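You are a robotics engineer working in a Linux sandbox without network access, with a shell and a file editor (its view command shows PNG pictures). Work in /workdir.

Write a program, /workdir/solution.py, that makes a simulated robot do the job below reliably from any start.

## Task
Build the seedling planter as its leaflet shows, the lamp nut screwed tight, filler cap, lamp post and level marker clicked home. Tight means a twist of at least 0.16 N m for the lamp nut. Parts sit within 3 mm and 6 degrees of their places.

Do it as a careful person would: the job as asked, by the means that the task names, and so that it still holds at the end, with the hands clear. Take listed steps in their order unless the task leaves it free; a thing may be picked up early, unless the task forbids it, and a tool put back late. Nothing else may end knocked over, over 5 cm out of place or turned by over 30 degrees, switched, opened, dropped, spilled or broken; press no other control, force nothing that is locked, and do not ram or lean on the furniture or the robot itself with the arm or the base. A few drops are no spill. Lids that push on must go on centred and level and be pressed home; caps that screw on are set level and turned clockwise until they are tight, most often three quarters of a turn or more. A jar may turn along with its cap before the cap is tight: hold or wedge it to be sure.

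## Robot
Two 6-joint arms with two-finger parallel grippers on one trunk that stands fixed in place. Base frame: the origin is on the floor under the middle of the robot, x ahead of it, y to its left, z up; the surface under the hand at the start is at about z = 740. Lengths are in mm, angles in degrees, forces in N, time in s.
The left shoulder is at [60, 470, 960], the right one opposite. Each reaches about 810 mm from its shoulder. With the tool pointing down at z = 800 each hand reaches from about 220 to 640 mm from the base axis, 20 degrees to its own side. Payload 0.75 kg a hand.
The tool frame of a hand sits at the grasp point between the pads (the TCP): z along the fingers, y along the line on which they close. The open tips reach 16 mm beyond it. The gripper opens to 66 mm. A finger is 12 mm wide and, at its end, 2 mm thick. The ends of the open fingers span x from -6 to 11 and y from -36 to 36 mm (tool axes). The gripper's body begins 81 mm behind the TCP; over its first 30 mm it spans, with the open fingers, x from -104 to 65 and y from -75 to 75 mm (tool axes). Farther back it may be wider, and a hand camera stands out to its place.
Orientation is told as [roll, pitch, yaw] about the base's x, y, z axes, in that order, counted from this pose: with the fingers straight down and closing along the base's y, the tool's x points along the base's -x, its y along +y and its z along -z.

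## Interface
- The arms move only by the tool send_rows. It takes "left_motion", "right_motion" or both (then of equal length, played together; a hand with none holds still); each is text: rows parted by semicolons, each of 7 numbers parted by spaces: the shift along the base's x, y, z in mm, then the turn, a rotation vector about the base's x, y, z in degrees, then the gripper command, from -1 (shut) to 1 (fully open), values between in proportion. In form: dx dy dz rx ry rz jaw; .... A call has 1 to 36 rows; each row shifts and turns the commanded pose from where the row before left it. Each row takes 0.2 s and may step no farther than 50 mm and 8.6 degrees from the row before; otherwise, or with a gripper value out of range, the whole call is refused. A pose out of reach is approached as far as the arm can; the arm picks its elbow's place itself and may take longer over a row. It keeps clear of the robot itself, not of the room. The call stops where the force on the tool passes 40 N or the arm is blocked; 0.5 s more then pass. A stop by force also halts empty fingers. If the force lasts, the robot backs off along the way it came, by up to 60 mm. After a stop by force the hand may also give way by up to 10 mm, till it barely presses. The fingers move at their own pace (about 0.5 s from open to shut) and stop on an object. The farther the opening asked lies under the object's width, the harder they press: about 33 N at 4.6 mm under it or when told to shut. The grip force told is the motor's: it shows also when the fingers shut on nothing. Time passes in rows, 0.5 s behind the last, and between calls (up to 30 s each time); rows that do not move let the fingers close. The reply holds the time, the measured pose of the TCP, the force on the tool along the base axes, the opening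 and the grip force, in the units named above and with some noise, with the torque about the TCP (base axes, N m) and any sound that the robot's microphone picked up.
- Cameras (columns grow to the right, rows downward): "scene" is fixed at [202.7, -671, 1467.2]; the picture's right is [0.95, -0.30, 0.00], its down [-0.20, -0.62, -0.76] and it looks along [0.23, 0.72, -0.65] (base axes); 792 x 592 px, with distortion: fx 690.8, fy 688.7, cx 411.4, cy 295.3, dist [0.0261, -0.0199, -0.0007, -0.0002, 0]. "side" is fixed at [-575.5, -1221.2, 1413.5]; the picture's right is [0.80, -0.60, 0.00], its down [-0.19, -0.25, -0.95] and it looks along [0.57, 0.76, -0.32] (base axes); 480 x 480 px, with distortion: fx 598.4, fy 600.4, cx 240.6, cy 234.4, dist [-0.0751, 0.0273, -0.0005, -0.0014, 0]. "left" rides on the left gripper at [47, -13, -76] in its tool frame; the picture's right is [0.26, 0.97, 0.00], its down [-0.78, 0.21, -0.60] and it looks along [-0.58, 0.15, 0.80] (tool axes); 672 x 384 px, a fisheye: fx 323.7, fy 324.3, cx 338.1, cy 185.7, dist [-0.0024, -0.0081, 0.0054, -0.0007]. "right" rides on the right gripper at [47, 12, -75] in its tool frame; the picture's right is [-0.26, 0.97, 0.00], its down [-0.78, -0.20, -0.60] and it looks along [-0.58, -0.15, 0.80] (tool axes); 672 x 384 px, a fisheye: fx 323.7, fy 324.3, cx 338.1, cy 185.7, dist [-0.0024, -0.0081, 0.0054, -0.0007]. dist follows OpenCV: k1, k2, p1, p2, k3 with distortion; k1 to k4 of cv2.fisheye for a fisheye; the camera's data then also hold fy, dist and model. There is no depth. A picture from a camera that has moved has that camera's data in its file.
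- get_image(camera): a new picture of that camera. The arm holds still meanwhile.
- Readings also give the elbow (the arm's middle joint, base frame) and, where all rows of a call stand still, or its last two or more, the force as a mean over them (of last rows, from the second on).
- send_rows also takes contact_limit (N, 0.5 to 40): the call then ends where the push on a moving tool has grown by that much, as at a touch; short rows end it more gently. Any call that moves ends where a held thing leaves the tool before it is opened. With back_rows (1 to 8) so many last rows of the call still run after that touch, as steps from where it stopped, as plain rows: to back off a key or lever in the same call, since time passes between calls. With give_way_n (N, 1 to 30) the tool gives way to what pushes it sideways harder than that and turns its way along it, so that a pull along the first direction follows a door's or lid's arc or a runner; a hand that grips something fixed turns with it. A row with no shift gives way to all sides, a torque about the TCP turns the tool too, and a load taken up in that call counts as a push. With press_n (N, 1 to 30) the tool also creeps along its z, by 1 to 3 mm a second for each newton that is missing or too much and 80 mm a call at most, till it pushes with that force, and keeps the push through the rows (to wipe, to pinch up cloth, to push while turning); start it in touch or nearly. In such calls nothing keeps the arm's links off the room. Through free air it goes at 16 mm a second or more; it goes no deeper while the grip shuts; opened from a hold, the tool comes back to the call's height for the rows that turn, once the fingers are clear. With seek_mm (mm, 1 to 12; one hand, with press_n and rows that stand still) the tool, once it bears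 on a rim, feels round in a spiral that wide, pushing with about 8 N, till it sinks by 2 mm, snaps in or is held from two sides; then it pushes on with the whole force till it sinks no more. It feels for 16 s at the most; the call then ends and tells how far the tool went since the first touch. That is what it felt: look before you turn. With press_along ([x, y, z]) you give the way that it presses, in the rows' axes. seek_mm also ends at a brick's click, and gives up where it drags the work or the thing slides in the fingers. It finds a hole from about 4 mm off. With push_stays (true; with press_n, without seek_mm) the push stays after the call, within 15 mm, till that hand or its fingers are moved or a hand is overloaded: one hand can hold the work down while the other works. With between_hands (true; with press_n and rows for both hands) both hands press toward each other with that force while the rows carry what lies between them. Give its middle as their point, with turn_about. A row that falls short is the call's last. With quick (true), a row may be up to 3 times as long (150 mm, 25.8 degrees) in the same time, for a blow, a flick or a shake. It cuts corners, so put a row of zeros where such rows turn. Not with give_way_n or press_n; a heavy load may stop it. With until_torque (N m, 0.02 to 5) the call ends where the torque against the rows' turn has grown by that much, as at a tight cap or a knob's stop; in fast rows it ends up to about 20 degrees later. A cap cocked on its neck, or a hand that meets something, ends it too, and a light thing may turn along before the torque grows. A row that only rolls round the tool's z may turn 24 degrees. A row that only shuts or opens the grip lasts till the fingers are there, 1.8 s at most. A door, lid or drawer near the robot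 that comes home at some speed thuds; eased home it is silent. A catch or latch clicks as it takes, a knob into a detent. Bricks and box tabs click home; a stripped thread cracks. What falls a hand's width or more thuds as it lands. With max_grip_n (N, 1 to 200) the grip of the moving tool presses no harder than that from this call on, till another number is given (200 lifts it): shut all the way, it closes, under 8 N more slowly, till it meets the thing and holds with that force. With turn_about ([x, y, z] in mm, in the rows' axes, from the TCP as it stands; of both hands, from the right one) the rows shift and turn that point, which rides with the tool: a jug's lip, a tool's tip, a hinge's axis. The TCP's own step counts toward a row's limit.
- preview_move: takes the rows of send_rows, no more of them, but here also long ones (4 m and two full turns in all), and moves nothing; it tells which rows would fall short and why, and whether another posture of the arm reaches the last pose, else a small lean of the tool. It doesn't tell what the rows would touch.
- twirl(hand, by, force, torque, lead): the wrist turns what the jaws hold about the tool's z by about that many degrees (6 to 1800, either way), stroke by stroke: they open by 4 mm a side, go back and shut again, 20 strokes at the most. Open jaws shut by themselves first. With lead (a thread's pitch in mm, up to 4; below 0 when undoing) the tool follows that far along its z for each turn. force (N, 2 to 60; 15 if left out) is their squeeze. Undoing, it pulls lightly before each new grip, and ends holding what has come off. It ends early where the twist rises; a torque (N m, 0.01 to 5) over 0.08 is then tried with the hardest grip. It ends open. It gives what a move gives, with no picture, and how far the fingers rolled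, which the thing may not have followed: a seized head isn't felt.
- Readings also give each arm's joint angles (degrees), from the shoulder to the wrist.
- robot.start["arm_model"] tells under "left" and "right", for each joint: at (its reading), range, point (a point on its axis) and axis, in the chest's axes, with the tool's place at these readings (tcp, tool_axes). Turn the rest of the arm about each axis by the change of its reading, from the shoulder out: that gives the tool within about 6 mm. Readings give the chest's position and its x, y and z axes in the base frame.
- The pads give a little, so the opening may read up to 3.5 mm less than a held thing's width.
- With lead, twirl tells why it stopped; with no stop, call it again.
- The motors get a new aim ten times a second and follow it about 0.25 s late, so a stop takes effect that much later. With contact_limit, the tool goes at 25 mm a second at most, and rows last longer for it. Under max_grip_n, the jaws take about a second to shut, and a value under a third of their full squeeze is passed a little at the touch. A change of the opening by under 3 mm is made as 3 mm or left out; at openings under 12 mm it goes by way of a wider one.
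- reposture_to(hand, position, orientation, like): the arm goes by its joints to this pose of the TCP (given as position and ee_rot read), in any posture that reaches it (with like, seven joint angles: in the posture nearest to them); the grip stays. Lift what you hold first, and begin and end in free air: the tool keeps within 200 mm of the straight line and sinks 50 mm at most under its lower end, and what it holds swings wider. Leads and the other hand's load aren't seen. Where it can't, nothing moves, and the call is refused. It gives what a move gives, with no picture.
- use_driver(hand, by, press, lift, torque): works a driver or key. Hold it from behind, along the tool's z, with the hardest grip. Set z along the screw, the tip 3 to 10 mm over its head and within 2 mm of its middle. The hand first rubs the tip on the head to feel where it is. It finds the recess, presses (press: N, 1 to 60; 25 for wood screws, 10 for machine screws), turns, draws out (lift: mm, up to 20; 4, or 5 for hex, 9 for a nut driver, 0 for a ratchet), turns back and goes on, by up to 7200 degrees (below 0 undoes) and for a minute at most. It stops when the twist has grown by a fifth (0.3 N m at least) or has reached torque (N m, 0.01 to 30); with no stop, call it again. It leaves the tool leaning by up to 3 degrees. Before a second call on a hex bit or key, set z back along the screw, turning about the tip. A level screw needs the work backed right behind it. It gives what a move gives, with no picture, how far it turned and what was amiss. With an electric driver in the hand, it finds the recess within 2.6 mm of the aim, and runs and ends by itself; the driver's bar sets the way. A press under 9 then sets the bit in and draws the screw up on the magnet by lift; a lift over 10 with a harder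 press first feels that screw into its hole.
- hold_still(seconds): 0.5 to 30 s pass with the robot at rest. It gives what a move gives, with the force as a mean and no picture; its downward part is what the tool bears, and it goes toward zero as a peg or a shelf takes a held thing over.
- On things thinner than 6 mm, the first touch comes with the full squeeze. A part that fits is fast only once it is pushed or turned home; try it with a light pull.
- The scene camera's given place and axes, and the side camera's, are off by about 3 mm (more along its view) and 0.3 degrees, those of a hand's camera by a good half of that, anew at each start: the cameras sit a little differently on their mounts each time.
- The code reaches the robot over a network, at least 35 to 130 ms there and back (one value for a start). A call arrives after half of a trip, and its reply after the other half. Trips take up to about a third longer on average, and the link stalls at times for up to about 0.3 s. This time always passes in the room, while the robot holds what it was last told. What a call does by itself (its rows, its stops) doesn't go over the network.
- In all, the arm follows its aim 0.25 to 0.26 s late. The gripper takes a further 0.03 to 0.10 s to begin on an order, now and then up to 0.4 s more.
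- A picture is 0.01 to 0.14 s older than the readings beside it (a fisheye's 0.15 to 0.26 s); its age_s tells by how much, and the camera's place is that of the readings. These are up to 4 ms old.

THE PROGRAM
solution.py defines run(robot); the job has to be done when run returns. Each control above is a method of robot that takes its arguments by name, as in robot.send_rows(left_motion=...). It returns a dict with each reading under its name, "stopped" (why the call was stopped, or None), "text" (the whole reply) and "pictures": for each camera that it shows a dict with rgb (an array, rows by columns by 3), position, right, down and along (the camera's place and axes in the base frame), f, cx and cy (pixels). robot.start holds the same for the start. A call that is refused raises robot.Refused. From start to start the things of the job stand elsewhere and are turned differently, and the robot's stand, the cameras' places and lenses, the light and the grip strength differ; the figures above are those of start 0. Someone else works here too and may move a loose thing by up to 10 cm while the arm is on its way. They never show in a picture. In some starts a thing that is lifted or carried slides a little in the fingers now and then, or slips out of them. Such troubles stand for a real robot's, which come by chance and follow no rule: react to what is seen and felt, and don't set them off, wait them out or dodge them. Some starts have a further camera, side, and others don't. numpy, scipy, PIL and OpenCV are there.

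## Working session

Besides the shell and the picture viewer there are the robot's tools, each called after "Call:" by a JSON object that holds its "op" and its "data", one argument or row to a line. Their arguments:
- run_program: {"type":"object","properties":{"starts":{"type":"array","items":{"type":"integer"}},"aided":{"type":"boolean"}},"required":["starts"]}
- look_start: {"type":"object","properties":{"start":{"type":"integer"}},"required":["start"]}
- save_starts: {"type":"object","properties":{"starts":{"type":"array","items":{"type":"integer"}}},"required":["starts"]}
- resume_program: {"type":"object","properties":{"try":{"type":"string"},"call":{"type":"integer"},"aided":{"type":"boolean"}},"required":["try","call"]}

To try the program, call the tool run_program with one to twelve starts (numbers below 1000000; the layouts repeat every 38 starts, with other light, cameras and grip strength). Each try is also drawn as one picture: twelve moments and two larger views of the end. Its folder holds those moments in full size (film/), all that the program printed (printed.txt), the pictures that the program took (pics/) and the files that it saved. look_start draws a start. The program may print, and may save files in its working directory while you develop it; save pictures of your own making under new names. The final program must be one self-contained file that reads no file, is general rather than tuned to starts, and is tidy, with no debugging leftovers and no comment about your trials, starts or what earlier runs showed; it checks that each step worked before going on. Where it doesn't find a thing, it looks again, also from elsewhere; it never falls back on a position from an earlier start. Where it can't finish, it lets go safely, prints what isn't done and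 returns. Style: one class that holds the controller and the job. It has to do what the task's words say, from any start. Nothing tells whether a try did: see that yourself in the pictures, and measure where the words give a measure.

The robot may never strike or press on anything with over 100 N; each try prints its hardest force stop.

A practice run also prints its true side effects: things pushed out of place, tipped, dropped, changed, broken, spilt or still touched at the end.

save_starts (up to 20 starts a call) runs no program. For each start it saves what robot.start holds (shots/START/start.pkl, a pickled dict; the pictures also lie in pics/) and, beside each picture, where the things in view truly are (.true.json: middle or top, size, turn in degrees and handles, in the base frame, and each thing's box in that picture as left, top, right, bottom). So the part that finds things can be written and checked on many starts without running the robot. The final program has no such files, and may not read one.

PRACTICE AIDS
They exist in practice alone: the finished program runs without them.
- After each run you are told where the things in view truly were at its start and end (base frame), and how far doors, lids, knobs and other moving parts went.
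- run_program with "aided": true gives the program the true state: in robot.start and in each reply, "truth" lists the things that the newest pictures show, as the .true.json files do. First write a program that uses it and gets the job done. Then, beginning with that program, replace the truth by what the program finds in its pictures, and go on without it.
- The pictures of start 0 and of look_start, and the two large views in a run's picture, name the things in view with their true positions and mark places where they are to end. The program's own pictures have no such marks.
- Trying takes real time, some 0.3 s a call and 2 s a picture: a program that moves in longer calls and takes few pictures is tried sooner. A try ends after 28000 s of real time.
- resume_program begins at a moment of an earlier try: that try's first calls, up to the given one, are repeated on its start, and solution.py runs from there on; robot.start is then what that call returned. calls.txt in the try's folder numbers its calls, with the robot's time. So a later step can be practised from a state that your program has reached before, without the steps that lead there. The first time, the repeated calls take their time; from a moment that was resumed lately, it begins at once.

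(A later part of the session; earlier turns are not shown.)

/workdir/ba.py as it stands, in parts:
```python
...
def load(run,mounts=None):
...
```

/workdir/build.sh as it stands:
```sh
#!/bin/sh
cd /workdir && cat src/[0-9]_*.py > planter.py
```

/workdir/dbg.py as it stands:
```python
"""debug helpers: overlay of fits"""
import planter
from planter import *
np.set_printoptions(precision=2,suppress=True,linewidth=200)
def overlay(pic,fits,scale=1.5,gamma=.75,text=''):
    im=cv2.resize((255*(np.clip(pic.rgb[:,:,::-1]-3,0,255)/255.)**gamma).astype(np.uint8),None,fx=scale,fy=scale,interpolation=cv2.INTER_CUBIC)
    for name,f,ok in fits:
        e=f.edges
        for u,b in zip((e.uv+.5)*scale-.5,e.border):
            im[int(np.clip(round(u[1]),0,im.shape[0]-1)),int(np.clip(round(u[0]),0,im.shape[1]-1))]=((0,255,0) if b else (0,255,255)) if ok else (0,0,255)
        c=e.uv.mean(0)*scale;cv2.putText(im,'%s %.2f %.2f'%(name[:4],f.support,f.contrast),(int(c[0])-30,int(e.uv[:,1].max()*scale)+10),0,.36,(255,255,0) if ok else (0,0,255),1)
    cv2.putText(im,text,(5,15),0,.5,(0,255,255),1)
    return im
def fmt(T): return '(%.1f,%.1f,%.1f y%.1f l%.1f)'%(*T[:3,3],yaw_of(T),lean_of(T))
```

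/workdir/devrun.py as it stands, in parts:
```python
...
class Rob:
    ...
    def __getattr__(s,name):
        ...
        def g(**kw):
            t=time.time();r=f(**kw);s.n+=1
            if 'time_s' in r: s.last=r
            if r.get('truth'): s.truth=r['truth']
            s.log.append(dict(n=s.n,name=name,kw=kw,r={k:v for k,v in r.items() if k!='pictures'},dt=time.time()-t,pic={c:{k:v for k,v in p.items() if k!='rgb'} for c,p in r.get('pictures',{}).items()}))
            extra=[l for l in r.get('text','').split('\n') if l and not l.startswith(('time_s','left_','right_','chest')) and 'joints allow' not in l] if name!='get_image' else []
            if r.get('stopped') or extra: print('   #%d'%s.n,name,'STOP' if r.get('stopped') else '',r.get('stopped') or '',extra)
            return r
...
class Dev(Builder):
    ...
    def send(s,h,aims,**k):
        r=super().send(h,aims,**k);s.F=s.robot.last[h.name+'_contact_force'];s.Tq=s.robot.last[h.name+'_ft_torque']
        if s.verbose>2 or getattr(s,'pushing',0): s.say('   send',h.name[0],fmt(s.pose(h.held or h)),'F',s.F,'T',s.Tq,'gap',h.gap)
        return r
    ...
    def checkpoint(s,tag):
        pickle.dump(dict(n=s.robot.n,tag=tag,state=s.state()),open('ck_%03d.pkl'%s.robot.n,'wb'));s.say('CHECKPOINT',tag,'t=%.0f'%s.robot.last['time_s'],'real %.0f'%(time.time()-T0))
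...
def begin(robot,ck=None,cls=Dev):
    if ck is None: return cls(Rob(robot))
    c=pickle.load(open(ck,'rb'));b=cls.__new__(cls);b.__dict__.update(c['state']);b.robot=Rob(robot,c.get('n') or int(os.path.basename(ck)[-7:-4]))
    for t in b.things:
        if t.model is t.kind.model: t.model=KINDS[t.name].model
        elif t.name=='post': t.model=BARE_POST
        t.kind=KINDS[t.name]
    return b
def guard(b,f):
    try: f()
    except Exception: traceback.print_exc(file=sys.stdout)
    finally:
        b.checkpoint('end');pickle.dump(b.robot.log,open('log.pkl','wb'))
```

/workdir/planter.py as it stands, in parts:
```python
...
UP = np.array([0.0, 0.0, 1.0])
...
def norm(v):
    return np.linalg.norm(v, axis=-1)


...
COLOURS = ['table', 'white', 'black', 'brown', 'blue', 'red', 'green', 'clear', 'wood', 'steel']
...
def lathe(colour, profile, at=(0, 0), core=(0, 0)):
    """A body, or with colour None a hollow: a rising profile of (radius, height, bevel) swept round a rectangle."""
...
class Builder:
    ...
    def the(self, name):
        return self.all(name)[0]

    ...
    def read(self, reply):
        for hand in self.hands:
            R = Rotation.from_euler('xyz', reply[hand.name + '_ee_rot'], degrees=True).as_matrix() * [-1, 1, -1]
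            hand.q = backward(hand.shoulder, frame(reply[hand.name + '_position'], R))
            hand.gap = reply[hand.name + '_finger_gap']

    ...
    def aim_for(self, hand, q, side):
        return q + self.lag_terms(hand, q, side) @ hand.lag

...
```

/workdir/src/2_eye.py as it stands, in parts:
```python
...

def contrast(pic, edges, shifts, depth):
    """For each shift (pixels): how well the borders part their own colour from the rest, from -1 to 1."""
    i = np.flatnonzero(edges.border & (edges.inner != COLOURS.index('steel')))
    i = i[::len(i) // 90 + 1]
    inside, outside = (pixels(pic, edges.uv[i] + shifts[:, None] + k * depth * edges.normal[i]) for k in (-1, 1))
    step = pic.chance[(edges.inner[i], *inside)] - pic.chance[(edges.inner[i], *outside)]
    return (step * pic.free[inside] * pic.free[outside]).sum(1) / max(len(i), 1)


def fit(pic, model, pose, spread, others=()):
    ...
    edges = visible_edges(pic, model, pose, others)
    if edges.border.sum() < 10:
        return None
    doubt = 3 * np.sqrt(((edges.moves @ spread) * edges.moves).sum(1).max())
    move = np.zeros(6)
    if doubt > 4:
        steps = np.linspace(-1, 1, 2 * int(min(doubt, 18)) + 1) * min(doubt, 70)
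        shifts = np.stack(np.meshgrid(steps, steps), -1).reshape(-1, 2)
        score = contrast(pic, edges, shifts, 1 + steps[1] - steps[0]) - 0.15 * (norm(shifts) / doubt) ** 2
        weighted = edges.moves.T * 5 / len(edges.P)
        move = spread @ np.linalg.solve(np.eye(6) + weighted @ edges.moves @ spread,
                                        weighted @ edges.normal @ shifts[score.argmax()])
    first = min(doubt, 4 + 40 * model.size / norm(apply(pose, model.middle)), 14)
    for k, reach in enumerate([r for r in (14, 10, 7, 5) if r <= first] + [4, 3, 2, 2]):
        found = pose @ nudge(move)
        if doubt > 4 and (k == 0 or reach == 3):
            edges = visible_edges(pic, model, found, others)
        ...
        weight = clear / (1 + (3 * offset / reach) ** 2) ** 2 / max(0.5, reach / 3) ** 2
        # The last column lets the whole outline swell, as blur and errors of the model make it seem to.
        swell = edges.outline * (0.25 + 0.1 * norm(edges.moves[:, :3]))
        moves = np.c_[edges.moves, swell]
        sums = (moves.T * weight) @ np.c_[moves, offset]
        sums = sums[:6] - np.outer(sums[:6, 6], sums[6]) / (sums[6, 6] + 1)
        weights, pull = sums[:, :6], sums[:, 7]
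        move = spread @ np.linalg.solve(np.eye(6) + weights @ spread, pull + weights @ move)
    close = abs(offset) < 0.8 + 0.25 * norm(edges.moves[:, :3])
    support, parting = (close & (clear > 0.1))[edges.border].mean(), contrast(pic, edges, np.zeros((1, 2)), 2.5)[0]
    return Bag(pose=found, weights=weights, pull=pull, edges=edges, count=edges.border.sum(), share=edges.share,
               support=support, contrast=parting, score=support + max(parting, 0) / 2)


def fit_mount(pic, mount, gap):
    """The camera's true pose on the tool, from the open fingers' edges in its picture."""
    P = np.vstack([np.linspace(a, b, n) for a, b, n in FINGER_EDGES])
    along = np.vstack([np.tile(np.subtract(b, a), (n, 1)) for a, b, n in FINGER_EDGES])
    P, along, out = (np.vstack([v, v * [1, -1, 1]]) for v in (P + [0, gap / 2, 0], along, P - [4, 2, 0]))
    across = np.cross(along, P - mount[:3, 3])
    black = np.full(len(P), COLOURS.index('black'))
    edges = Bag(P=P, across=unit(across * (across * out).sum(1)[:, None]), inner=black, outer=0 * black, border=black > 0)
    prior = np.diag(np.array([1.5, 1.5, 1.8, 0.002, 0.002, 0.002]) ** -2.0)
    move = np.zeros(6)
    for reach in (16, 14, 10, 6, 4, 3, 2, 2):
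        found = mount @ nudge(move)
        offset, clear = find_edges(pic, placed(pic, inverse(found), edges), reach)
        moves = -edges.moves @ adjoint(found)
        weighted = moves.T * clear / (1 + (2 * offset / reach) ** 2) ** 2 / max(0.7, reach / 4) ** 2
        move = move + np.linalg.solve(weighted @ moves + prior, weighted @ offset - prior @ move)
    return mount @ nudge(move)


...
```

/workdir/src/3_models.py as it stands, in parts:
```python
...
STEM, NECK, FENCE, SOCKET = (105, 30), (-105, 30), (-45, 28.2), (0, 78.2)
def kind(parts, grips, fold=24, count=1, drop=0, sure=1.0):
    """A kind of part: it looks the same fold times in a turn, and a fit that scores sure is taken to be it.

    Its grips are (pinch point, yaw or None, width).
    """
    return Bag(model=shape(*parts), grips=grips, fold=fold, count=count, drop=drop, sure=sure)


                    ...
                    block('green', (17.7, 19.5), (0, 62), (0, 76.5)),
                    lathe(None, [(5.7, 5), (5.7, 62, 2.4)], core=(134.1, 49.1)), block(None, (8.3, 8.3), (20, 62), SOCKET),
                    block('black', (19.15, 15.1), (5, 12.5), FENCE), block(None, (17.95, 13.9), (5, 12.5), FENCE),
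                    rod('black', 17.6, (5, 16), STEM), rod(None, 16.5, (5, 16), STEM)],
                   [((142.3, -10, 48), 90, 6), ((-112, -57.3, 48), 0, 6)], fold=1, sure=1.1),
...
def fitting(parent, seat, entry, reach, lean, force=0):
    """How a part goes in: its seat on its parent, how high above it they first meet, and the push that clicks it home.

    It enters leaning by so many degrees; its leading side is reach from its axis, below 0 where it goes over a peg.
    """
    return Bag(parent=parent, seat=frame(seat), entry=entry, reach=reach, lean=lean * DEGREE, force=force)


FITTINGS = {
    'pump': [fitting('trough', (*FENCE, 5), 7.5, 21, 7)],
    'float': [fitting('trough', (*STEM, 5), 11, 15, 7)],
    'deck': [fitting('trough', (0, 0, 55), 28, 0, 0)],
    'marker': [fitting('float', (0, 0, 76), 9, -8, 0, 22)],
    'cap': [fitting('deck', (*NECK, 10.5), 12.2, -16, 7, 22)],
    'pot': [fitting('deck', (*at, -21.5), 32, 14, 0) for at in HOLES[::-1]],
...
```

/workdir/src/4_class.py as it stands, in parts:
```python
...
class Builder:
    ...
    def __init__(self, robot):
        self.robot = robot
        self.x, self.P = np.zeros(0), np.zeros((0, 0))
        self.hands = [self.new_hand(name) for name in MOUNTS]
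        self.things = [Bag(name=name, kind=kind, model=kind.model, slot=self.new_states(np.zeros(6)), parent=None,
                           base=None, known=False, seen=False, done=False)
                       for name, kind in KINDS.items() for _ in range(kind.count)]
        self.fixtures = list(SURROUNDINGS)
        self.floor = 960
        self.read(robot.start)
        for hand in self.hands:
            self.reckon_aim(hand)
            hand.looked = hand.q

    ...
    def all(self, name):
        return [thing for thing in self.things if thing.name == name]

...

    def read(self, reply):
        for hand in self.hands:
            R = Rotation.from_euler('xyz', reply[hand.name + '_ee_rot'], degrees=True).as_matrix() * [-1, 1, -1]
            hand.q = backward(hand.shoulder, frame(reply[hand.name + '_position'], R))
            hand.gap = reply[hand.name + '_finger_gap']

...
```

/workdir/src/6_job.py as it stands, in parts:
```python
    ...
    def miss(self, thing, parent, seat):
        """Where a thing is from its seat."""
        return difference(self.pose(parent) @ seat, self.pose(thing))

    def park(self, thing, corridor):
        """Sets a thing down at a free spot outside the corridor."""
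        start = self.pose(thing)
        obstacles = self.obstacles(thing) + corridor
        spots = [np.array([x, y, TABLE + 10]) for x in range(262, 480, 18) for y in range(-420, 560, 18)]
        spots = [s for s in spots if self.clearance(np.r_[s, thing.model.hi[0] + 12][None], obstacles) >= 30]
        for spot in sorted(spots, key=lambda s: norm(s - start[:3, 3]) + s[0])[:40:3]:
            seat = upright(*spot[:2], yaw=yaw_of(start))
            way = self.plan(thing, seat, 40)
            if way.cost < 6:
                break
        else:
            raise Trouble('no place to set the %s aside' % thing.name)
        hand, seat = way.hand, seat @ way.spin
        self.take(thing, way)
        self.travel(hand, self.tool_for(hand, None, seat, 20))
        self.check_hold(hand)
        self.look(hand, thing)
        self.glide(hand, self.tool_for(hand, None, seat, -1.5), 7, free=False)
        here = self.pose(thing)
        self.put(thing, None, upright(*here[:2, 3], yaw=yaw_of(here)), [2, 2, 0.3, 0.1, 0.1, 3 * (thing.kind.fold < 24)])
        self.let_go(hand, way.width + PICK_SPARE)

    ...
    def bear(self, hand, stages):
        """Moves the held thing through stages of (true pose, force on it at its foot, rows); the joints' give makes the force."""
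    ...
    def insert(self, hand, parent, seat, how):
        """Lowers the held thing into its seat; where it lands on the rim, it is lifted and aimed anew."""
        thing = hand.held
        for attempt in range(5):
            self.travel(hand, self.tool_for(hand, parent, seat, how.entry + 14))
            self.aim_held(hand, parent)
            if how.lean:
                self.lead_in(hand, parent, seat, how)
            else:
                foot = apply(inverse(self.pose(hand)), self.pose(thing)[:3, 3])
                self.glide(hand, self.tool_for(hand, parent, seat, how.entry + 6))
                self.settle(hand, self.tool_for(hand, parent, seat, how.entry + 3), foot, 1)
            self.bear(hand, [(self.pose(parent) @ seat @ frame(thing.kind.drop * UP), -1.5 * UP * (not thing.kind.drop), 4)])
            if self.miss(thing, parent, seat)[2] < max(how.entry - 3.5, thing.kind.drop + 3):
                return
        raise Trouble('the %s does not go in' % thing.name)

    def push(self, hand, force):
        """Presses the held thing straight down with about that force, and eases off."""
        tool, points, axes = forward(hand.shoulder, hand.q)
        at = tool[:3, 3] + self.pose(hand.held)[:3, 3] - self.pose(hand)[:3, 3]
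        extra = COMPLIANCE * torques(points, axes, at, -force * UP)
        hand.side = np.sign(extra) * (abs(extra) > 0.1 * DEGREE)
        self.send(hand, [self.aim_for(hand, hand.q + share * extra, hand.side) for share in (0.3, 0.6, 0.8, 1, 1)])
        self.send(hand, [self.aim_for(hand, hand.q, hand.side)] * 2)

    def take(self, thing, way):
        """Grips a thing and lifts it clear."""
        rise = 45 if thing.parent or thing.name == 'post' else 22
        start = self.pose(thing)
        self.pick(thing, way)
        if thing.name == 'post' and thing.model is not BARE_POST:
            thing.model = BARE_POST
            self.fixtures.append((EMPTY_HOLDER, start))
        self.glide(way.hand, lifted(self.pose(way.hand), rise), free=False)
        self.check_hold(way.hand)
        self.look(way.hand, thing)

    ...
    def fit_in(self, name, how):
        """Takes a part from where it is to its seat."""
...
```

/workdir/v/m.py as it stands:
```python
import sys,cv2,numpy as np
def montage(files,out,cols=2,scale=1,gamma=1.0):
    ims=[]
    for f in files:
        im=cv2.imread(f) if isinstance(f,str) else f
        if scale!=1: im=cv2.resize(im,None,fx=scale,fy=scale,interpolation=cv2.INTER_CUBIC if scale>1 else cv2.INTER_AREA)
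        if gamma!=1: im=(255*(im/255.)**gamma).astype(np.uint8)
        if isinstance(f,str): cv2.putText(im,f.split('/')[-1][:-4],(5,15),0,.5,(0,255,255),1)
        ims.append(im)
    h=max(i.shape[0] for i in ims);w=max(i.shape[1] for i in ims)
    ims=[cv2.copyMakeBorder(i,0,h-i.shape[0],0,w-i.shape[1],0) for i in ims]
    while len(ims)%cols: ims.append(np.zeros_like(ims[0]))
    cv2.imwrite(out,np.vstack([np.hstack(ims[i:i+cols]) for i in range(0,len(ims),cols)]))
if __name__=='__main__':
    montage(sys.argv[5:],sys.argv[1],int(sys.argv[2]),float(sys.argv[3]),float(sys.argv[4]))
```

View /workdir/v/a.png

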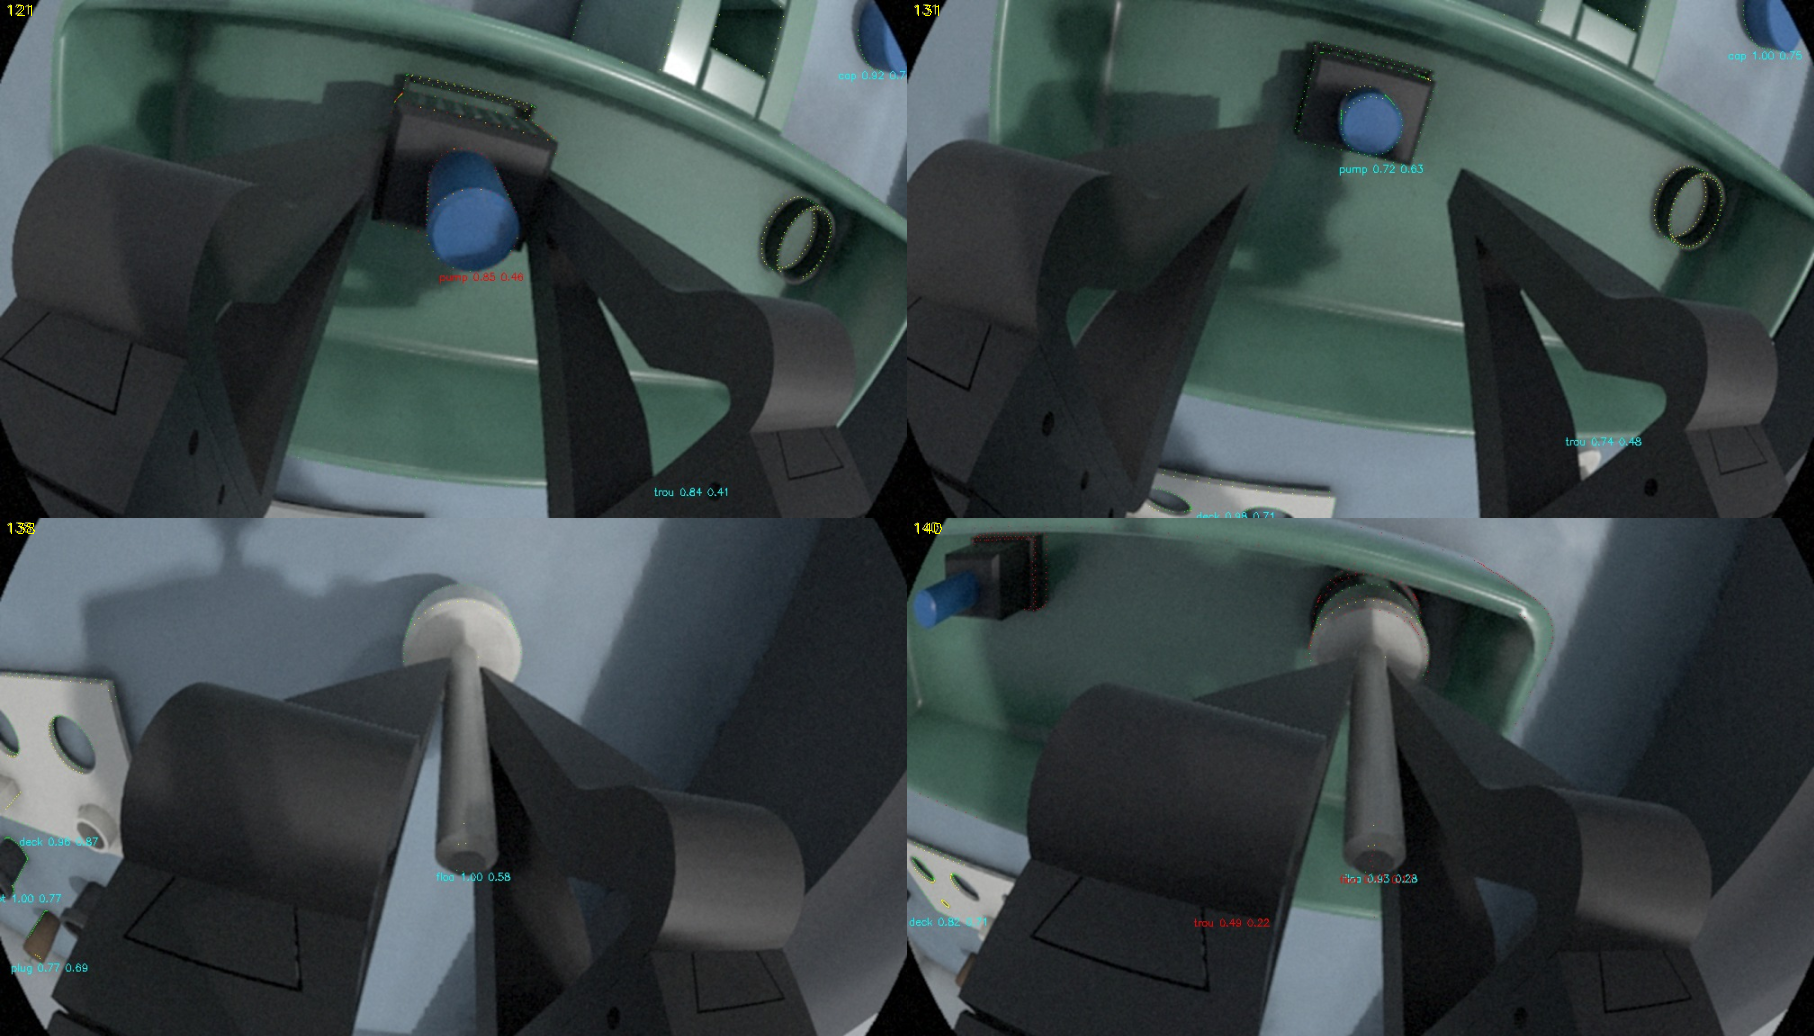

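```bash
cd /workdir && python - <<'E'
p='src/2_eye.py';s=open(p).read()
s=s.replace('''def contrast(pic, edges, shifts, depth):
    """For each shift (pixels): how well the borders part their own colour from the rest, from -1 to 1."""
    i = np.flatnonzero(edges.border & (edges.inner != COLOURS.index('steel')))
''','''def contrast(pic, edges, chosen, shifts, depth):
    """For each shift (pixels): how well the chosen edges part their own colour from the rest, from -1 to 1."""
    i = np.flatnonzero(chosen & (edges.inner != COLOURS.index('steel')))
''')
s=s.replace("score = contrast(pic, edges, shifts, 1 + steps[1] - steps[0])","score = contrast(pic, edges, edges.border, shifts, 1 + steps[1] - steps[0])")
a=s.index("    close = abs(offset)");b=s.index("def fit_mount")
s=s[:a]+'''    close = (abs(offset) < 0.8 + 0.25 * norm(edges.moves[:, :3])) & (clear > 0.1)
    # Borders in the shade of other parts may not show, so those against the table can vouch for the fit alone.
    score, support, parting = max((close[chosen].mean() + max(parting, 0) / 2, close[chosen].mean(), parting)
                                  for chosen in (edges.border, edges.border & (edges.outer == 0))
                                  if chosen.sum() >= min(20, edges.border.sum())
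                                  for parting in contrast(pic, edges, chosen, np.zeros((1, 2)), 2.5))
    return Bag(pose=found, weights=weights, pull=pull, edges=edges, count=edges.border.sum(), share=edges.share,
               support=support, contrast=parting, score=score)


'''+s[b:]
open(p,'w').write(s)
p='src/3_models.py';s=open(p).read()
s=s.replace("lathe(None, [(5.7, 5), (5.7, 62, 2.4)]","lathe(None, [(5.7, 6), (5.7, 62, 2.4)]").replace("(5, 12.5), FENCE","(6, 12.5), FENCE").replace("(5, 16), STEM","(6, 16), STEM")
s=s.replace("(*FENCE, 5), 7.5,","(*FENCE, 6), 6.5,").replace("(*STEM, 5), 11,","(*STEM, 6), 10,")
open(p,'w').write(s)
p='src/6_job.py';s=open(p).read()
s=s.replace("max(how.entry - 3.5, thing.kind.drop + 3)","max(how.entry - 2.5, thing.kind.drop + 3)")
open(p,'w').write(s)
E
./build.sh; cat > solution.py <<'E'
import sys;sys.path.insert(0,'/workdir')
from devrun import *
def run(robot):
    b=begin(robot,'/workdir/runs/015_start1/ck_131.pkl');b.verbose=2
    def f():
        for n in ('float','deck'):
            t=b.the(n);how=FITTINGS[n][0];b.fit_in(n,how);b.miss(t,t.parent,how.seat);b.checkpoint(n)
    guard(b,f)
E
```

```text
(no output)
```

Call:
{"op": "resume_program", "data": {
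  "try": "015_start1",
  "call": 131,
  "aided": true
}}

```text
start 1: the program ran to its end; ended at 303 s after 37 calls; force stops 0; side effects: none; picture: runs/016_start1/film.png
truly, at the start (base frame, mm): planter trough middle [574.0, 36.0, 771.0], turned -99.0 degrees; water pump middle [397.0, 163.0, 765.0], turned -114.0 degrees; level float middle [413.0, 79.0, 782.0], turned -77.0 degrees; planter deck middle [548.0, 278.0, 757.0], turned 5.0 degrees; net pot middle [342.0, 301.0, 760.0], turned -106.0 degrees; seedling plug middle [372.0, 385.0, 770.0], turned -111.0 degrees; grow dome middle [338.0, -269.0, 760.0], turned -130.0 degrees; net pot middle [489.0, 405.0, 760.0], turned -110.0 degrees; seedling plug middle [528.0, 489.0, 770.0], turned -38.0 degrees; grow dome middle [416.0, -371.0, 760.0], turned -126.0 degrees; net pot middle [596.0, 399.0, 760.0], turned -66.0 degrees; seedling plug middle [607.0, 509.0, 770.0], turned -2.0 degrees; grow dome middle [567.0, -377.0, 760.0], turned -73.0 degrees; net pot middle [777.0, 364.0, 760.0], turned -95.0 degrees; seedling plug middle [694.0, 472.0, 770.0], turned 53.0 degrees; grow dome middle [752.0, -351.0, 760.0], turned -87.0 degrees
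truly, at the end (base frame, mm): planter trough middle [397.0, 4.0, 771.0], turned 179.0 degrees; water pump middle [442.0, -6.0, 771.0], turned -1.0 degrees; level float middle [292.0, -5.0, 788.0], turned -77.0 degrees; planter deck middle [397.0, 23.0, 813.0], turned 179.0 degrees; net pot middle [342.0, 301.0, 760.0], turned -106.0 degrees; seedling plug middle [372.0, 385.0, 770.0], turned -111.0 degrees; grow dome middle [338.0, -269.0, 760.0], turned -130.0 degrees; net pot middle [489.0, 405.0, 760.0], turned -110.0 degrees; seedling plug middle [528.0, 489.0, 770.0], turned -38.0 degrees; grow dome middle [416.0, -371.0, 760.0], turned -126.0 degrees; net pot middle [596.0, 399.0, 760.0], turned -66.0 degrees; seedling plug middle [607.0, 509.0, 770.0], turned -2.0 degrees; grow dome middle [567.0, -377.0, 760.0], turned -73.0 degrees; net pot middle [777.0, 364.0, 760.0], turned -95.0 degrees; seedling plug middle [694.0, 472.0, 770.0], turned 53.0 degrees; grow dome middle [752.0, -351.0, 760.0], turned -87.0 degrees
loat[0.90/0.20/71] d=[ 0.  -1.2  2.3  0.2 -0.2  0. ] trough[0.85/0.93/81] d=[-0.1 -0.1  0.  -0.  -0.   0. ]
#149  miss float [ 0.1 -1.2  2.3  0.2 -0.2 -0. ]
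#149 CHECKPOINT float t=271 real 105
#149 PICK deck (541.6,276.8,739.6 y4.8 l0.0) left cost 0.3 tilt 0 [-20.  45. -14.  -0.  56. -25.]
#150    drive l 19 mv [ 45.6  -3.9   9.6  -0.2  -7.7 -50.2] err [-0.05  0.03 -0.    0.   -0.03 -0.01] tcp [-0.1 -0.4 -0.3] 
#151  look l deck[0.91/0.94/160] d=[ 0.2  0.3 -0.  -0.  -0.  -0. ]
#152    drive l 4 mv [ 0.1  2.9  0.8  0.  -3.6  0.2] err [ 0.1   0.02 -0.19 -0.1   0.19  0.21] tcp [0.6 0.4 0.7] 
#153    drive l 4 mv [-0.1  2.   0.5  0.1 -2.5 -0.2] err [ 0.01 -0.13  0.04 -0.14  0.2   0.04] tcp [-0.6 -0.1  1. ] 
#154    drive l 1 mv [-0.   0.5 -0.   0.1 -0.5 -0. ] err [ 0.    0.19  0.01 -0.13  0.13  0.03] tcp [-1.2  0.1 -1.8] 
#155    drive l 1 mv [-0.  -0.2 -0.   0.1 -0.1 -0. ] err [-0.01  0.12  0.12  0.03  0.05 -0.07] tcp [-1.2  0.5 -1.6] 
#156    drive l 1 mv [ 0.  -0.1 -0.1 -0.  -0.   0.1] err [-0.04  0.07 -0.25  0.01  0.02  0.02] tcp [ 1.1 -0.7  0.6] 
#157    drive l 1 mv [ 0.  -0.1  0.3 -0.  -0.  -0. ] err [ 0.01  0.04 -0.16 -0.15  0.01  0.15] tcp [ 0.7 -0.6  0.4] 
#158  grip 0 gap 11.5 F 33.4
#159    drive l 3 mv [ 0.  -2.3 -0.3  0.   2.6 -0. ] err [ 0.09  0.38  0.23 -0.09  0.01  0.12] tcp [-2.2  1.4 -4.6] C F[-0.6, -0.5, -9.2] gap 11.5
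#160  look l deck[1.00/0.83/55] d=[ 0.1 -0.2 -0.6 -0.2  0.  -0. ]
#161    drive l 31 mv [-36.    7.2 -30.2   0.2  22.3 149.7] err [ 0.04  0.38 -0.62  0.06  0.71 -0.06] tcp [ 0.2  0.8 -0.7] 
#162  look l deck[0.97/0.72/55] d=[ 0.3  0.4 -0.6  0.  -0.1  0. ] trough[0.76/0.81/33] d=[-0.   0.2  0.  -0.  -0.   0. ]
#163    drive l 1 mv [-0.  -0.1  1.5  0.  -1.9  0.1] err [-0.09  0.13 -0.31  0.14  0.19  0.01] tcp [-0.1 -0.6  0.3] 
#164    drive l 1 mv [ 0.1  0.   0.6 -0.1 -0.6 -0. ] err [-0.07 -0.06 -0.06  0.09  0.05  0.04] tcp [-0.2 -0.4  0.9] 
#165    drive l 4 mv [ 0.1  2.2  2.8 -0.1 -4.4 -0. ] err [ 0.06 -0.27 -0.46 -0.07  0.44  0.1 ] tcp [ 1.  -0.9  5.1] C F[3.1, -5.7, 12.2] gap 11.5
#165  miss deck [ 0.1 -0.3  0.8 -0.1 -0.2 -0. ]
#166  grip 21 gap 21.2 F 0.0
#167    drive l 5 mv [ 0.  -2.3 -4.3  0.   6.6 -0. ] err [ 0.04  0.44 -0.48  0.1   0.33 -0.18] tcp [ 0.6  0.4 -2. ] C F[-1.9, 1.2, -7.9] gap 21.2
#168  look l deck[1.00/0.96/64] d=[-0.1 -0.6  1.4 -0.1 -0.5 -0.1] trough[0.57/0.49/72] d=[0. 0. 0. 0. 0. 0.]
#168  miss deck [-0.2 -0.6  1.3 -0.1 -0.5 -0.2]
#168 CHECKPOINT deck t=303 real 157
#168 CHECKPOINT end t=303 real 157
```

```bash
cd /workdir && python - <<'E'
p='src/3_models.py';s=open(p).read()
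s=s.replace("fitting('trough', (0, 0, 55), 28,","fitting('trough', (0, 0, 56), 28,")
s=s.replace("fitting('float', (0, 0, 76), 9, -8, 0, 22)","fitting('deck', (*STEM, 26), 9, -8, 0, 22)")
open(p,'w').write(s)
p='src/6_job.py';s=open(p).read()
s=s.replace("""        self.send(hand, [self.aim_for(hand, hand.q + share * extra, hand.side) for share in (0.3, 0.6, 0.8, 1, 1)])
""","""        q = hand.q
        for share in (0.2, 0.4, 0.6, 0.8, 1):
            self.send(hand, [self.aim_for(hand, q + share * extra, hand.side)] * 2)
""")
open(p,'w').write(s)
E
./build.sh; cat > solution.py <<'E'
import sys;sys.path.insert(0,'/workdir')
from devrun import *
def run(robot):
    b=begin(robot,'/workdir/runs/016_start1/ck_168.pkl');b.verbose=2
    def f():
        for n in ('marker','cap'):
            t=b.the(n);how=FITTINGS[n][0];b.fit_in(n,how);b.miss(t,t.parent,how.seat);b.checkpoint(n)
    guard(b,f)
E
```

```text
(no output)
```

Call:
{"op": "resume_program", "data": {
  "try": "016_start1",
  "call": 168,
  "aided": true
}}

```text
start 1: the program ran to its end; ended at 378 s after 47 calls; force stops 2, the hardest at 40 N; side effects: none; picture: runs/017_start1/film.png
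truly, at the start (base frame, mm): planter trough middle [574.0, 36.0, 771.0], turned -99.0 degrees; water pump middle [397.0, 163.0, 765.0], turned -114.0 degrees; level float middle [413.0, 79.0, 782.0], turned -77.0 degrees; planter deck middle [548.0, 278.0, 757.0], turned 5.0 degrees; net pot middle [342.0, 301.0, 760.0], turned -106.0 degrees; seedling plug middle [372.0, 385.0, 770.0], turned -111.0 degrees; grow dome middle [338.0, -269.0, 760.0], turned -130.0 degrees; net pot middle [489.0, 405.0, 760.0], turned -110.0 degrees; seedling plug middle [528.0, 489.0, 770.0], turned -38.0 degrees; grow dome middle [416.0, -371.0, 760.0], turned -126.0 degrees; net pot middle [596.0, 399.0, 760.0], turned -66.0 degrees; seedling plug middle [607.0, 509.0, 770.0], turned -2.0 degrees; grow dome middle [567.0, -377.0, 760.0], turned -73.0 degrees; net pot middle [777.0, 364.0, 760.0], turned -95.0 degrees; seedling plug middle [694.0, 472.0, 770.0], turned 53.0 degrees; grow dome middle [752.0, -351.0, 760.0], turned -87.0 degrees
truly, at the end (base frame, mm): planter trough middle [397.0, 4.0, 771.0], turned 179.0 degrees; level float middle [291.0, -6.0, 788.0], turned -78.0 degrees; planter deck middle [397.0, 22.0, 813.0], turned 179.0 degrees; net pot middle [342.0, 301.0, 760.0], turned -106.0 degrees; seedling plug middle [372.0, 385.0, 770.0], turned -111.0 degrees; grow dome middle [338.0, -269.0, 760.0], turned -130.0 degrees; net pot middle [489.0, 405.0, 760.0], turned -110.0 degrees; seedling plug middle [528.0, 489.0, 770.0], turned -38.0 degrees; grow dome middle [416.0, -371.0, 760.0], turned -126.0 degrees; net pot middle [596.0, 399.0, 760.0], turned -66.0 degrees; seedling plug middle [607.0, 509.0, 770.0], turned -2.0 degrees; grow dome middle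 [567.0, -377.0, 760.0], turned -73.0 degrees; net pot middle [777.0, 364.0, 760.0], turned -95.0 degrees; seedling plug middle [694.0, 472.0, 770.0], turned 53.0 degrees; grow dome middle [752.0, -351.0, 760.0], turned -87.0 degrees; grow lamp middle [534.0, -233.0, 751.0], turned 180.0 degrees
  0.3  3.2 -0.2 -1.9] err [ 0.59 -0.18 -0.21 -0.41 -0.02  0.37] tcp [-2.8  4.6  3.2] C F[1.9, 4.9, 4.8] gap 31.7
#204  miss cap [ 2.1 -0.   5.5  3.4 -4.1  0.2]
   #205 send_rows   ['stops so far: 1, the hardest at 40 N']
#205    drive r 3 mv [-1.8  0.5  0.4  6.3 -0.  -3.2] err [ 0.12 -0.12 -0.08 -0.42 -0.16  0.34] tcp [0.8 0.7 1.8] C F[4.0, 4.6, 4.5] gap 31.7
#205  miss cap [ 1.7 -0.9  2.3 -0.1 -0.7 -0.1]
   #206 send_rows   ['stops so far: 1, the hardest at 40 N']
#206    drive r 4 mv [-0.1  0.6  0.5  0.6 -0.9 -0.6] err [ 0.02 -0.42 -0.53 -0.21  0.39  0.28] tcp [1.7 1.2 7.3] C F[0.3, -1.1, 9.8] gap 31.7
#206  miss cap [ 0.5  0.4  1.6  0.  -0.3 -0.1]
   #207 send_rows   ['heard: snap', 'stops so far: 1, the hardest at 40 N']
#207    send r (496.1,-12.2,806.4 y-90.8 l0.2) F [-1.4, -0.7, 12.1] T [0.28, -0.36, -0.13] gap 31.7
   #208 send_rows   ['stops so far: 1, the hardest at 40 N']
#208    send r (496.0,-12.4,806.2 y-90.7 l0.3) F [-4.6, -2.1, 15.7] T [0.24, -0.62, -0.12] gap 31.7
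   #209 send_rows   ['stops so far: 1, the hardest at 40 N']
#209    send r (495.4,-13.3,805.2 y-90.5 l0.9) F [-10.1, -9.1, 21.6] T [0.46, -0.41, -0.1] gap 31.7
   #210 send_rows STOP stopped in row 2 (right hand): the force on the tool passed its limit at 40 N (the readings are from after the stop); the commanded pose is now the measured one ['stops so far: 2, the hardest at 40 N', 'stopped in row 2 (right hand): the force on the tool passed its limit at 40 N (the readings are from after the stop); the commanded pose is now the measured one']
#210    send r (495.4,-13.5,804.9 y-90.7 l0.9) F [2.8, 1.7, 1.5] T [-0.33, 0.12, 0.02] gap 31.3
   #211 send_rows   ['stops so far: 2, the hardest at 40 N']
#211    send r (495.5,-13.8,804.1 y-90.9 l0.8) F [-2.0, -1.1, 37.7] T [0.05, 0.43, 0.1] gap 31.3
   #212 send_rows   ['stops so far: 2, the hardest at 40 N']
#212    send r (495.1,-13.8,804.6 y-90.8 l0.9) F [-16.3, -15.6, 5.6] T [0.2, -0.32, -0.14] gap 31.3
   #213 send_rows   ['stops so far: 2, the hardest at 40 N']
#213  grip 42 gap 42.1 F 0.0
   #214 send_rows   ['stops so far: 2, the hardest at 40 N']
#214    drive r 5 mv [-0.8 -6.4  4.  -0.   2.5 -0.3] err [ 0.04  0.68 -0.04 -0.05 -0.1   0.16] tcp [-0.7 -0.3 -7.1] C F[18.3, 16.5, -3.3] gap 42.5
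#215  look r cap[1.00/0.98/44] d=[ 0.1  0.8  0.8 -0.4 -0.1 -0.2] deck[1.00/0.91/196] d=[ 0.   0.3  0.1  0.   0.1 -0.2] +nut
#215  miss cap [-0.   0.2  0.7 -0.4 -0.1 -0. ]
#215 CHECKPOINT cap t=378 real 204
#215 CHECKPOINT end t=378 real 204
```

```bash
cd /workdir && R=$(ls -d runs/* | tail -1); head -34 $R/printed.txt | cut -c1-200; python v/m.py v/a.png 3 0.6 1 $R/ov/*.jpg
```

```text
#168 PICK marker (316.3,-171.1,740.1 y0.3 l0.0) right cost 0.0 tilt 0 [49. 31. 19.  1. 38. -9.]
#169    drive l 28 mv [  44.   -74.3   81.5   -0.    -8.  -136.7] err [ 0.02 -0.24 -0.26 -0.1   0.05 -0.13] tcp [ 0.8 -0.4  2.3] 
#170    drive r 12 mv [ 37.5  47.1 -18.1   0.3 -27.7 -22.9] err [-0.18  0.36  0.19  0.05 -0.12 -0.04] tcp [-0.4 -2.2 -3.3] 
#171  look r marker[0.94/0.93/48] d=[-0.3  2.6  0.4 -0.  -0.   0. ]
#172    drive r 4 mv [ 0.5  3.6 -0.2 -0.1 -3.7  0.7] err [ 0.08  0.08 -0.26 -0.    0.52  0.01] tcp [-0.6  0.2  0.4] 
#173    drive r 4 mv [-0.1  2.6  0.4 -0.  -3.3 -0. ] err [-0.07  0.04 -0.12  0.09  0.22 -0.03] tcp [ 0.2 -0.2  0.1] 
#174    drive r 1 mv [ 0.1  0.4  0.1 -0.1 -0.6  0. ] err [ 0.   -0.15  0.12  0.03 -0.23  0.08] tcp [0.2 0.4 0.7] 
#175  grip 0 gap 15.1 F 32.6
#176    drive r 3 mv [ 0.  -3.1 -0.1  0.   3.2 -0. ] err [-0.01  0.24 -0.02 -0.02 -0.33 -0.17] tcp [ 0.4  0.4 -1.6] C F[2.3, 0.7, -7.7] gap 15.1
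#177  look r marker[0.78/0.66/23] d=[-0.2 -0.5  0.2 -1.2  0.5 -0. ]
#178    drive r 11 mv [ 13.7   9.8 -37.7   0.9  27.   14.9] err [ 0.05 -0.22  0.15  0.06 -0.34  0.08] tcp [-0.3  1.   1.4] 
#179  look r marker[0.87/0.74/23] d=[ 0.1  0.1  0.4 -0.7  0.5 -0.1] deck[1.00/0.95/63] d=[ 0.4  0.2 -0.6  0.1  0.   0.2]
#180    drive r 1 mv [ 0.1  0.2  1.8 -0.3 -2.3 -0.2] err [-0.03 -0.12  0.32  0.   -0.32 -0.07] tcp [ 0.1 -0.4 -0.4] 
#181    drive r 4 mv [ 0.   1.6  0.7 -0.  -1.8  0.1] err [ 0.01 -0.54 -0.11 -0.   -0.14 -0.05] tcp [1.  2.  5.6] C F[4.3, 7.8, 11.9] gap 15.1
#181  miss marker [ 0.4  0.8  1.8  0.3 -0.1  0.1]
   #182 send_rows   ['heard: snap']
#182    send r (285.8,-7.9,823.2 y-1.1 l0.4) F [3.1, 5.6, 12.8] T [-0.06, 0.14, -0.03] gap 15.1
#183    send r (285.7,-8.0,822.8 y-1.0 l0.4) F [5.6, 12.9, 21.4] T [-0.46, 0.12, 0.08] gap 15.1
#184    send r (284.7,-10.2,819.8 y-1.0 l0.7) F [-0.9, -0.9, 22.3] T [0.08, 0.03, -0.05] gap 15.1
#185    send r (283.3,-12.6,811.5 y-1.0 l1.7) F [3.1, 7.8, 23.8] T [-0.1, -0.01, 0.02] gap 14.8
   #186 send_rows STOP stopped in row 2 (right hand): the force on the tool passed its limit at 40 N (the readings are from after the stop); the commanded pose is now the measured one ['stops so far: 
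#186    send r (283.0,-12.9,810.7 y-1.0 l1.7) F [-2.1, -5.4, 2.4] T [0.08, -0.04, -0.02] gap 13.3
   #187 send_rows   ['stops so far: 1, the hardest at 40 N']
#187    send r (282.9,-13.0,810.7 y-1.0 l1.7) F [2.2, 4.9, 7.4] T [-0.09, 0.1, 0.0] gap 13.3
   #188 send_rows   ['stops so far: 1, the hardest at 40 N']
#188  grip 25 gap 25.2 F 0.1
   #189 send_rows   ['stops so far: 1, the hardest at 40 N']
#189    drive r 5 mv [-0.  -3.6 -2.7 -0.   6.3 -0. ] err [ 0.03  0.63  0.23 -0.05 -0.17  0.02] tcp [-0.8 -1.4 -6.9] C F[-0.8, -1.9, -8.5] gap 25.2
#190  look r marker[0.92/0.87/48] d=[-0.2  0.3  0.2  1.7 -0.6  0.1] deck[1.00/0.91/89] d=[ 0.2  0.2 -0.2  0.1  0.   0.1]
#190  miss marker [-0.3 -0.1  0.5  1.6 -0.7 -0. ]
#190 CHECKPOINT marker t=339 real 135
#190 PICK cap (261.9,-114.2,740.1 y-0.1 l0.0) right cost 0.7 tilt 20 [51. 37.  9. 23. 52. 53.]
   #191 send_rows   ['stops so far: 1, the hardest at 40 N']
#191    drive r 16 mv [-15.2  -5.   24.9  20.3  -9.5  47.4] err [-0.15  0.28  0.28  0.46 -0.52 -0.66] tcp [-0.1 -0.4 -3. ] 
```

View /workdir/v/a.png

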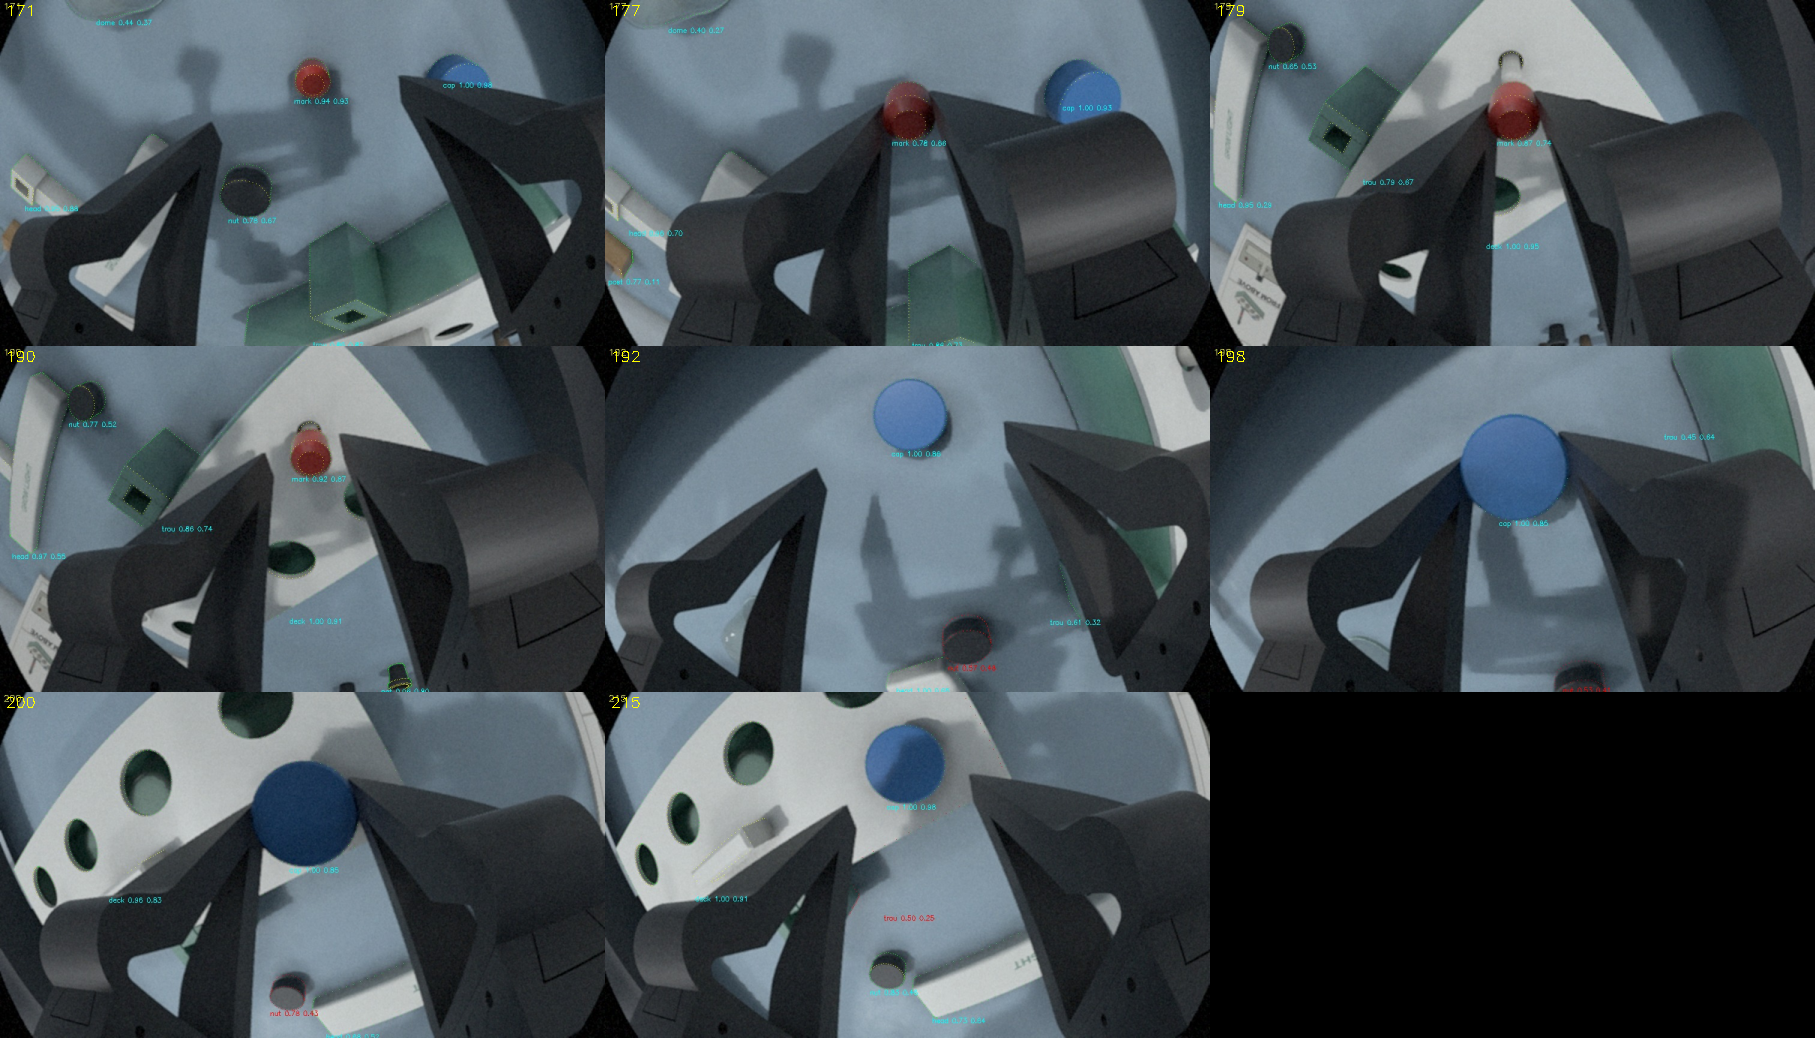

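```bash
cd /workdir && python - <<'E'
import pickle
L=pickle.load(open('runs/017_start1/log.pkl','rb'))
l=[l for l in L if l['n']==182][0];print([k for k in l['r'] if not k.startswith(('left','right'))],l['r'].get('heard'))
p='src/3_models.py';s=open(p).read()
s=s.replace("(*STEM, 26), 9,","(*STEM, 26.5), 8.5,").replace("(*NECK, 10.5), 12.2,","(*NECK, 11), 11.7,")
open(p,'w').write(s)
p='src/4_class.py';s=open(p).read()
s=s.replace("""    def read(self, reply):
""","""    def read(self, reply):
        self.snaps += 'snap' in reply.get('text', '').partition('heard:')[2].partition('\\n')[0]
""")
s=s.replace("        self.floor = 960\n","        self.floor, self.snaps = 960, 0\n")
open(p,'w').write(s)
p='src/6_job.py';s=open(p).read()
a=s.index("    def push(");b=s.index("    def take(")
s=s[:a]+'''    def push(self, hand, force):
        """Presses the held thing straight down, harder and harder up to about that force, until it snaps in."""
        pose = self.pose(hand.held)
        for share in np.linspace(0.2, 1, 6):
            if self.snaps or not self.bear(hand, [(pose, -share * force * UP, 1)]):
                break
        self.bear(hand, [(self.pose(hand.held), 0 * UP, 1)])

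'''+s[b:]
s=s.replace("""        self.take(thing, way)
        self.insert(""","""        self.take(thing, way)
        self.snaps = 0
        self.insert(""")
open(p,'w').write(s)
p='devrun.py';s=open(p).read()
s=s.replace("('time_s','left_','right_','chest')","('time_s','left_','right_','chest','stops so far','stopped in row')")
s=s.replace("    for t in b.things:\n        if t.model is t.kind.model","    b.__dict__.setdefault('snaps',0)\n    for t in b.things:\n        if t.model is t.kind.model")
open(p,'w').write(s)
E
./build.sh; cat > solution.py <<'E'
import sys;sys.path.insert(0,'/workdir')
from devrun import *
def run(robot):
    b=begin(robot,'/workdir/runs/017_start1/ck_215.pkl');b.verbose=1
    def f():
        for n in ('pot','plug','dome'):
            for how in FITTINGS[n]:
                was=[t for t in b.things if t.done];b.fit_in(n,how);t=[t for t in b.things if t.done and all(t is not w for w in was)][0]
                b.miss(t,t.parent,how.seat);b.checkpoint(n)
    guard(b,f)
E
```

```text
['stopped', 'text', 'time_s', 'chest position', 'chest axes', 'heard', 'truth'] snap
```

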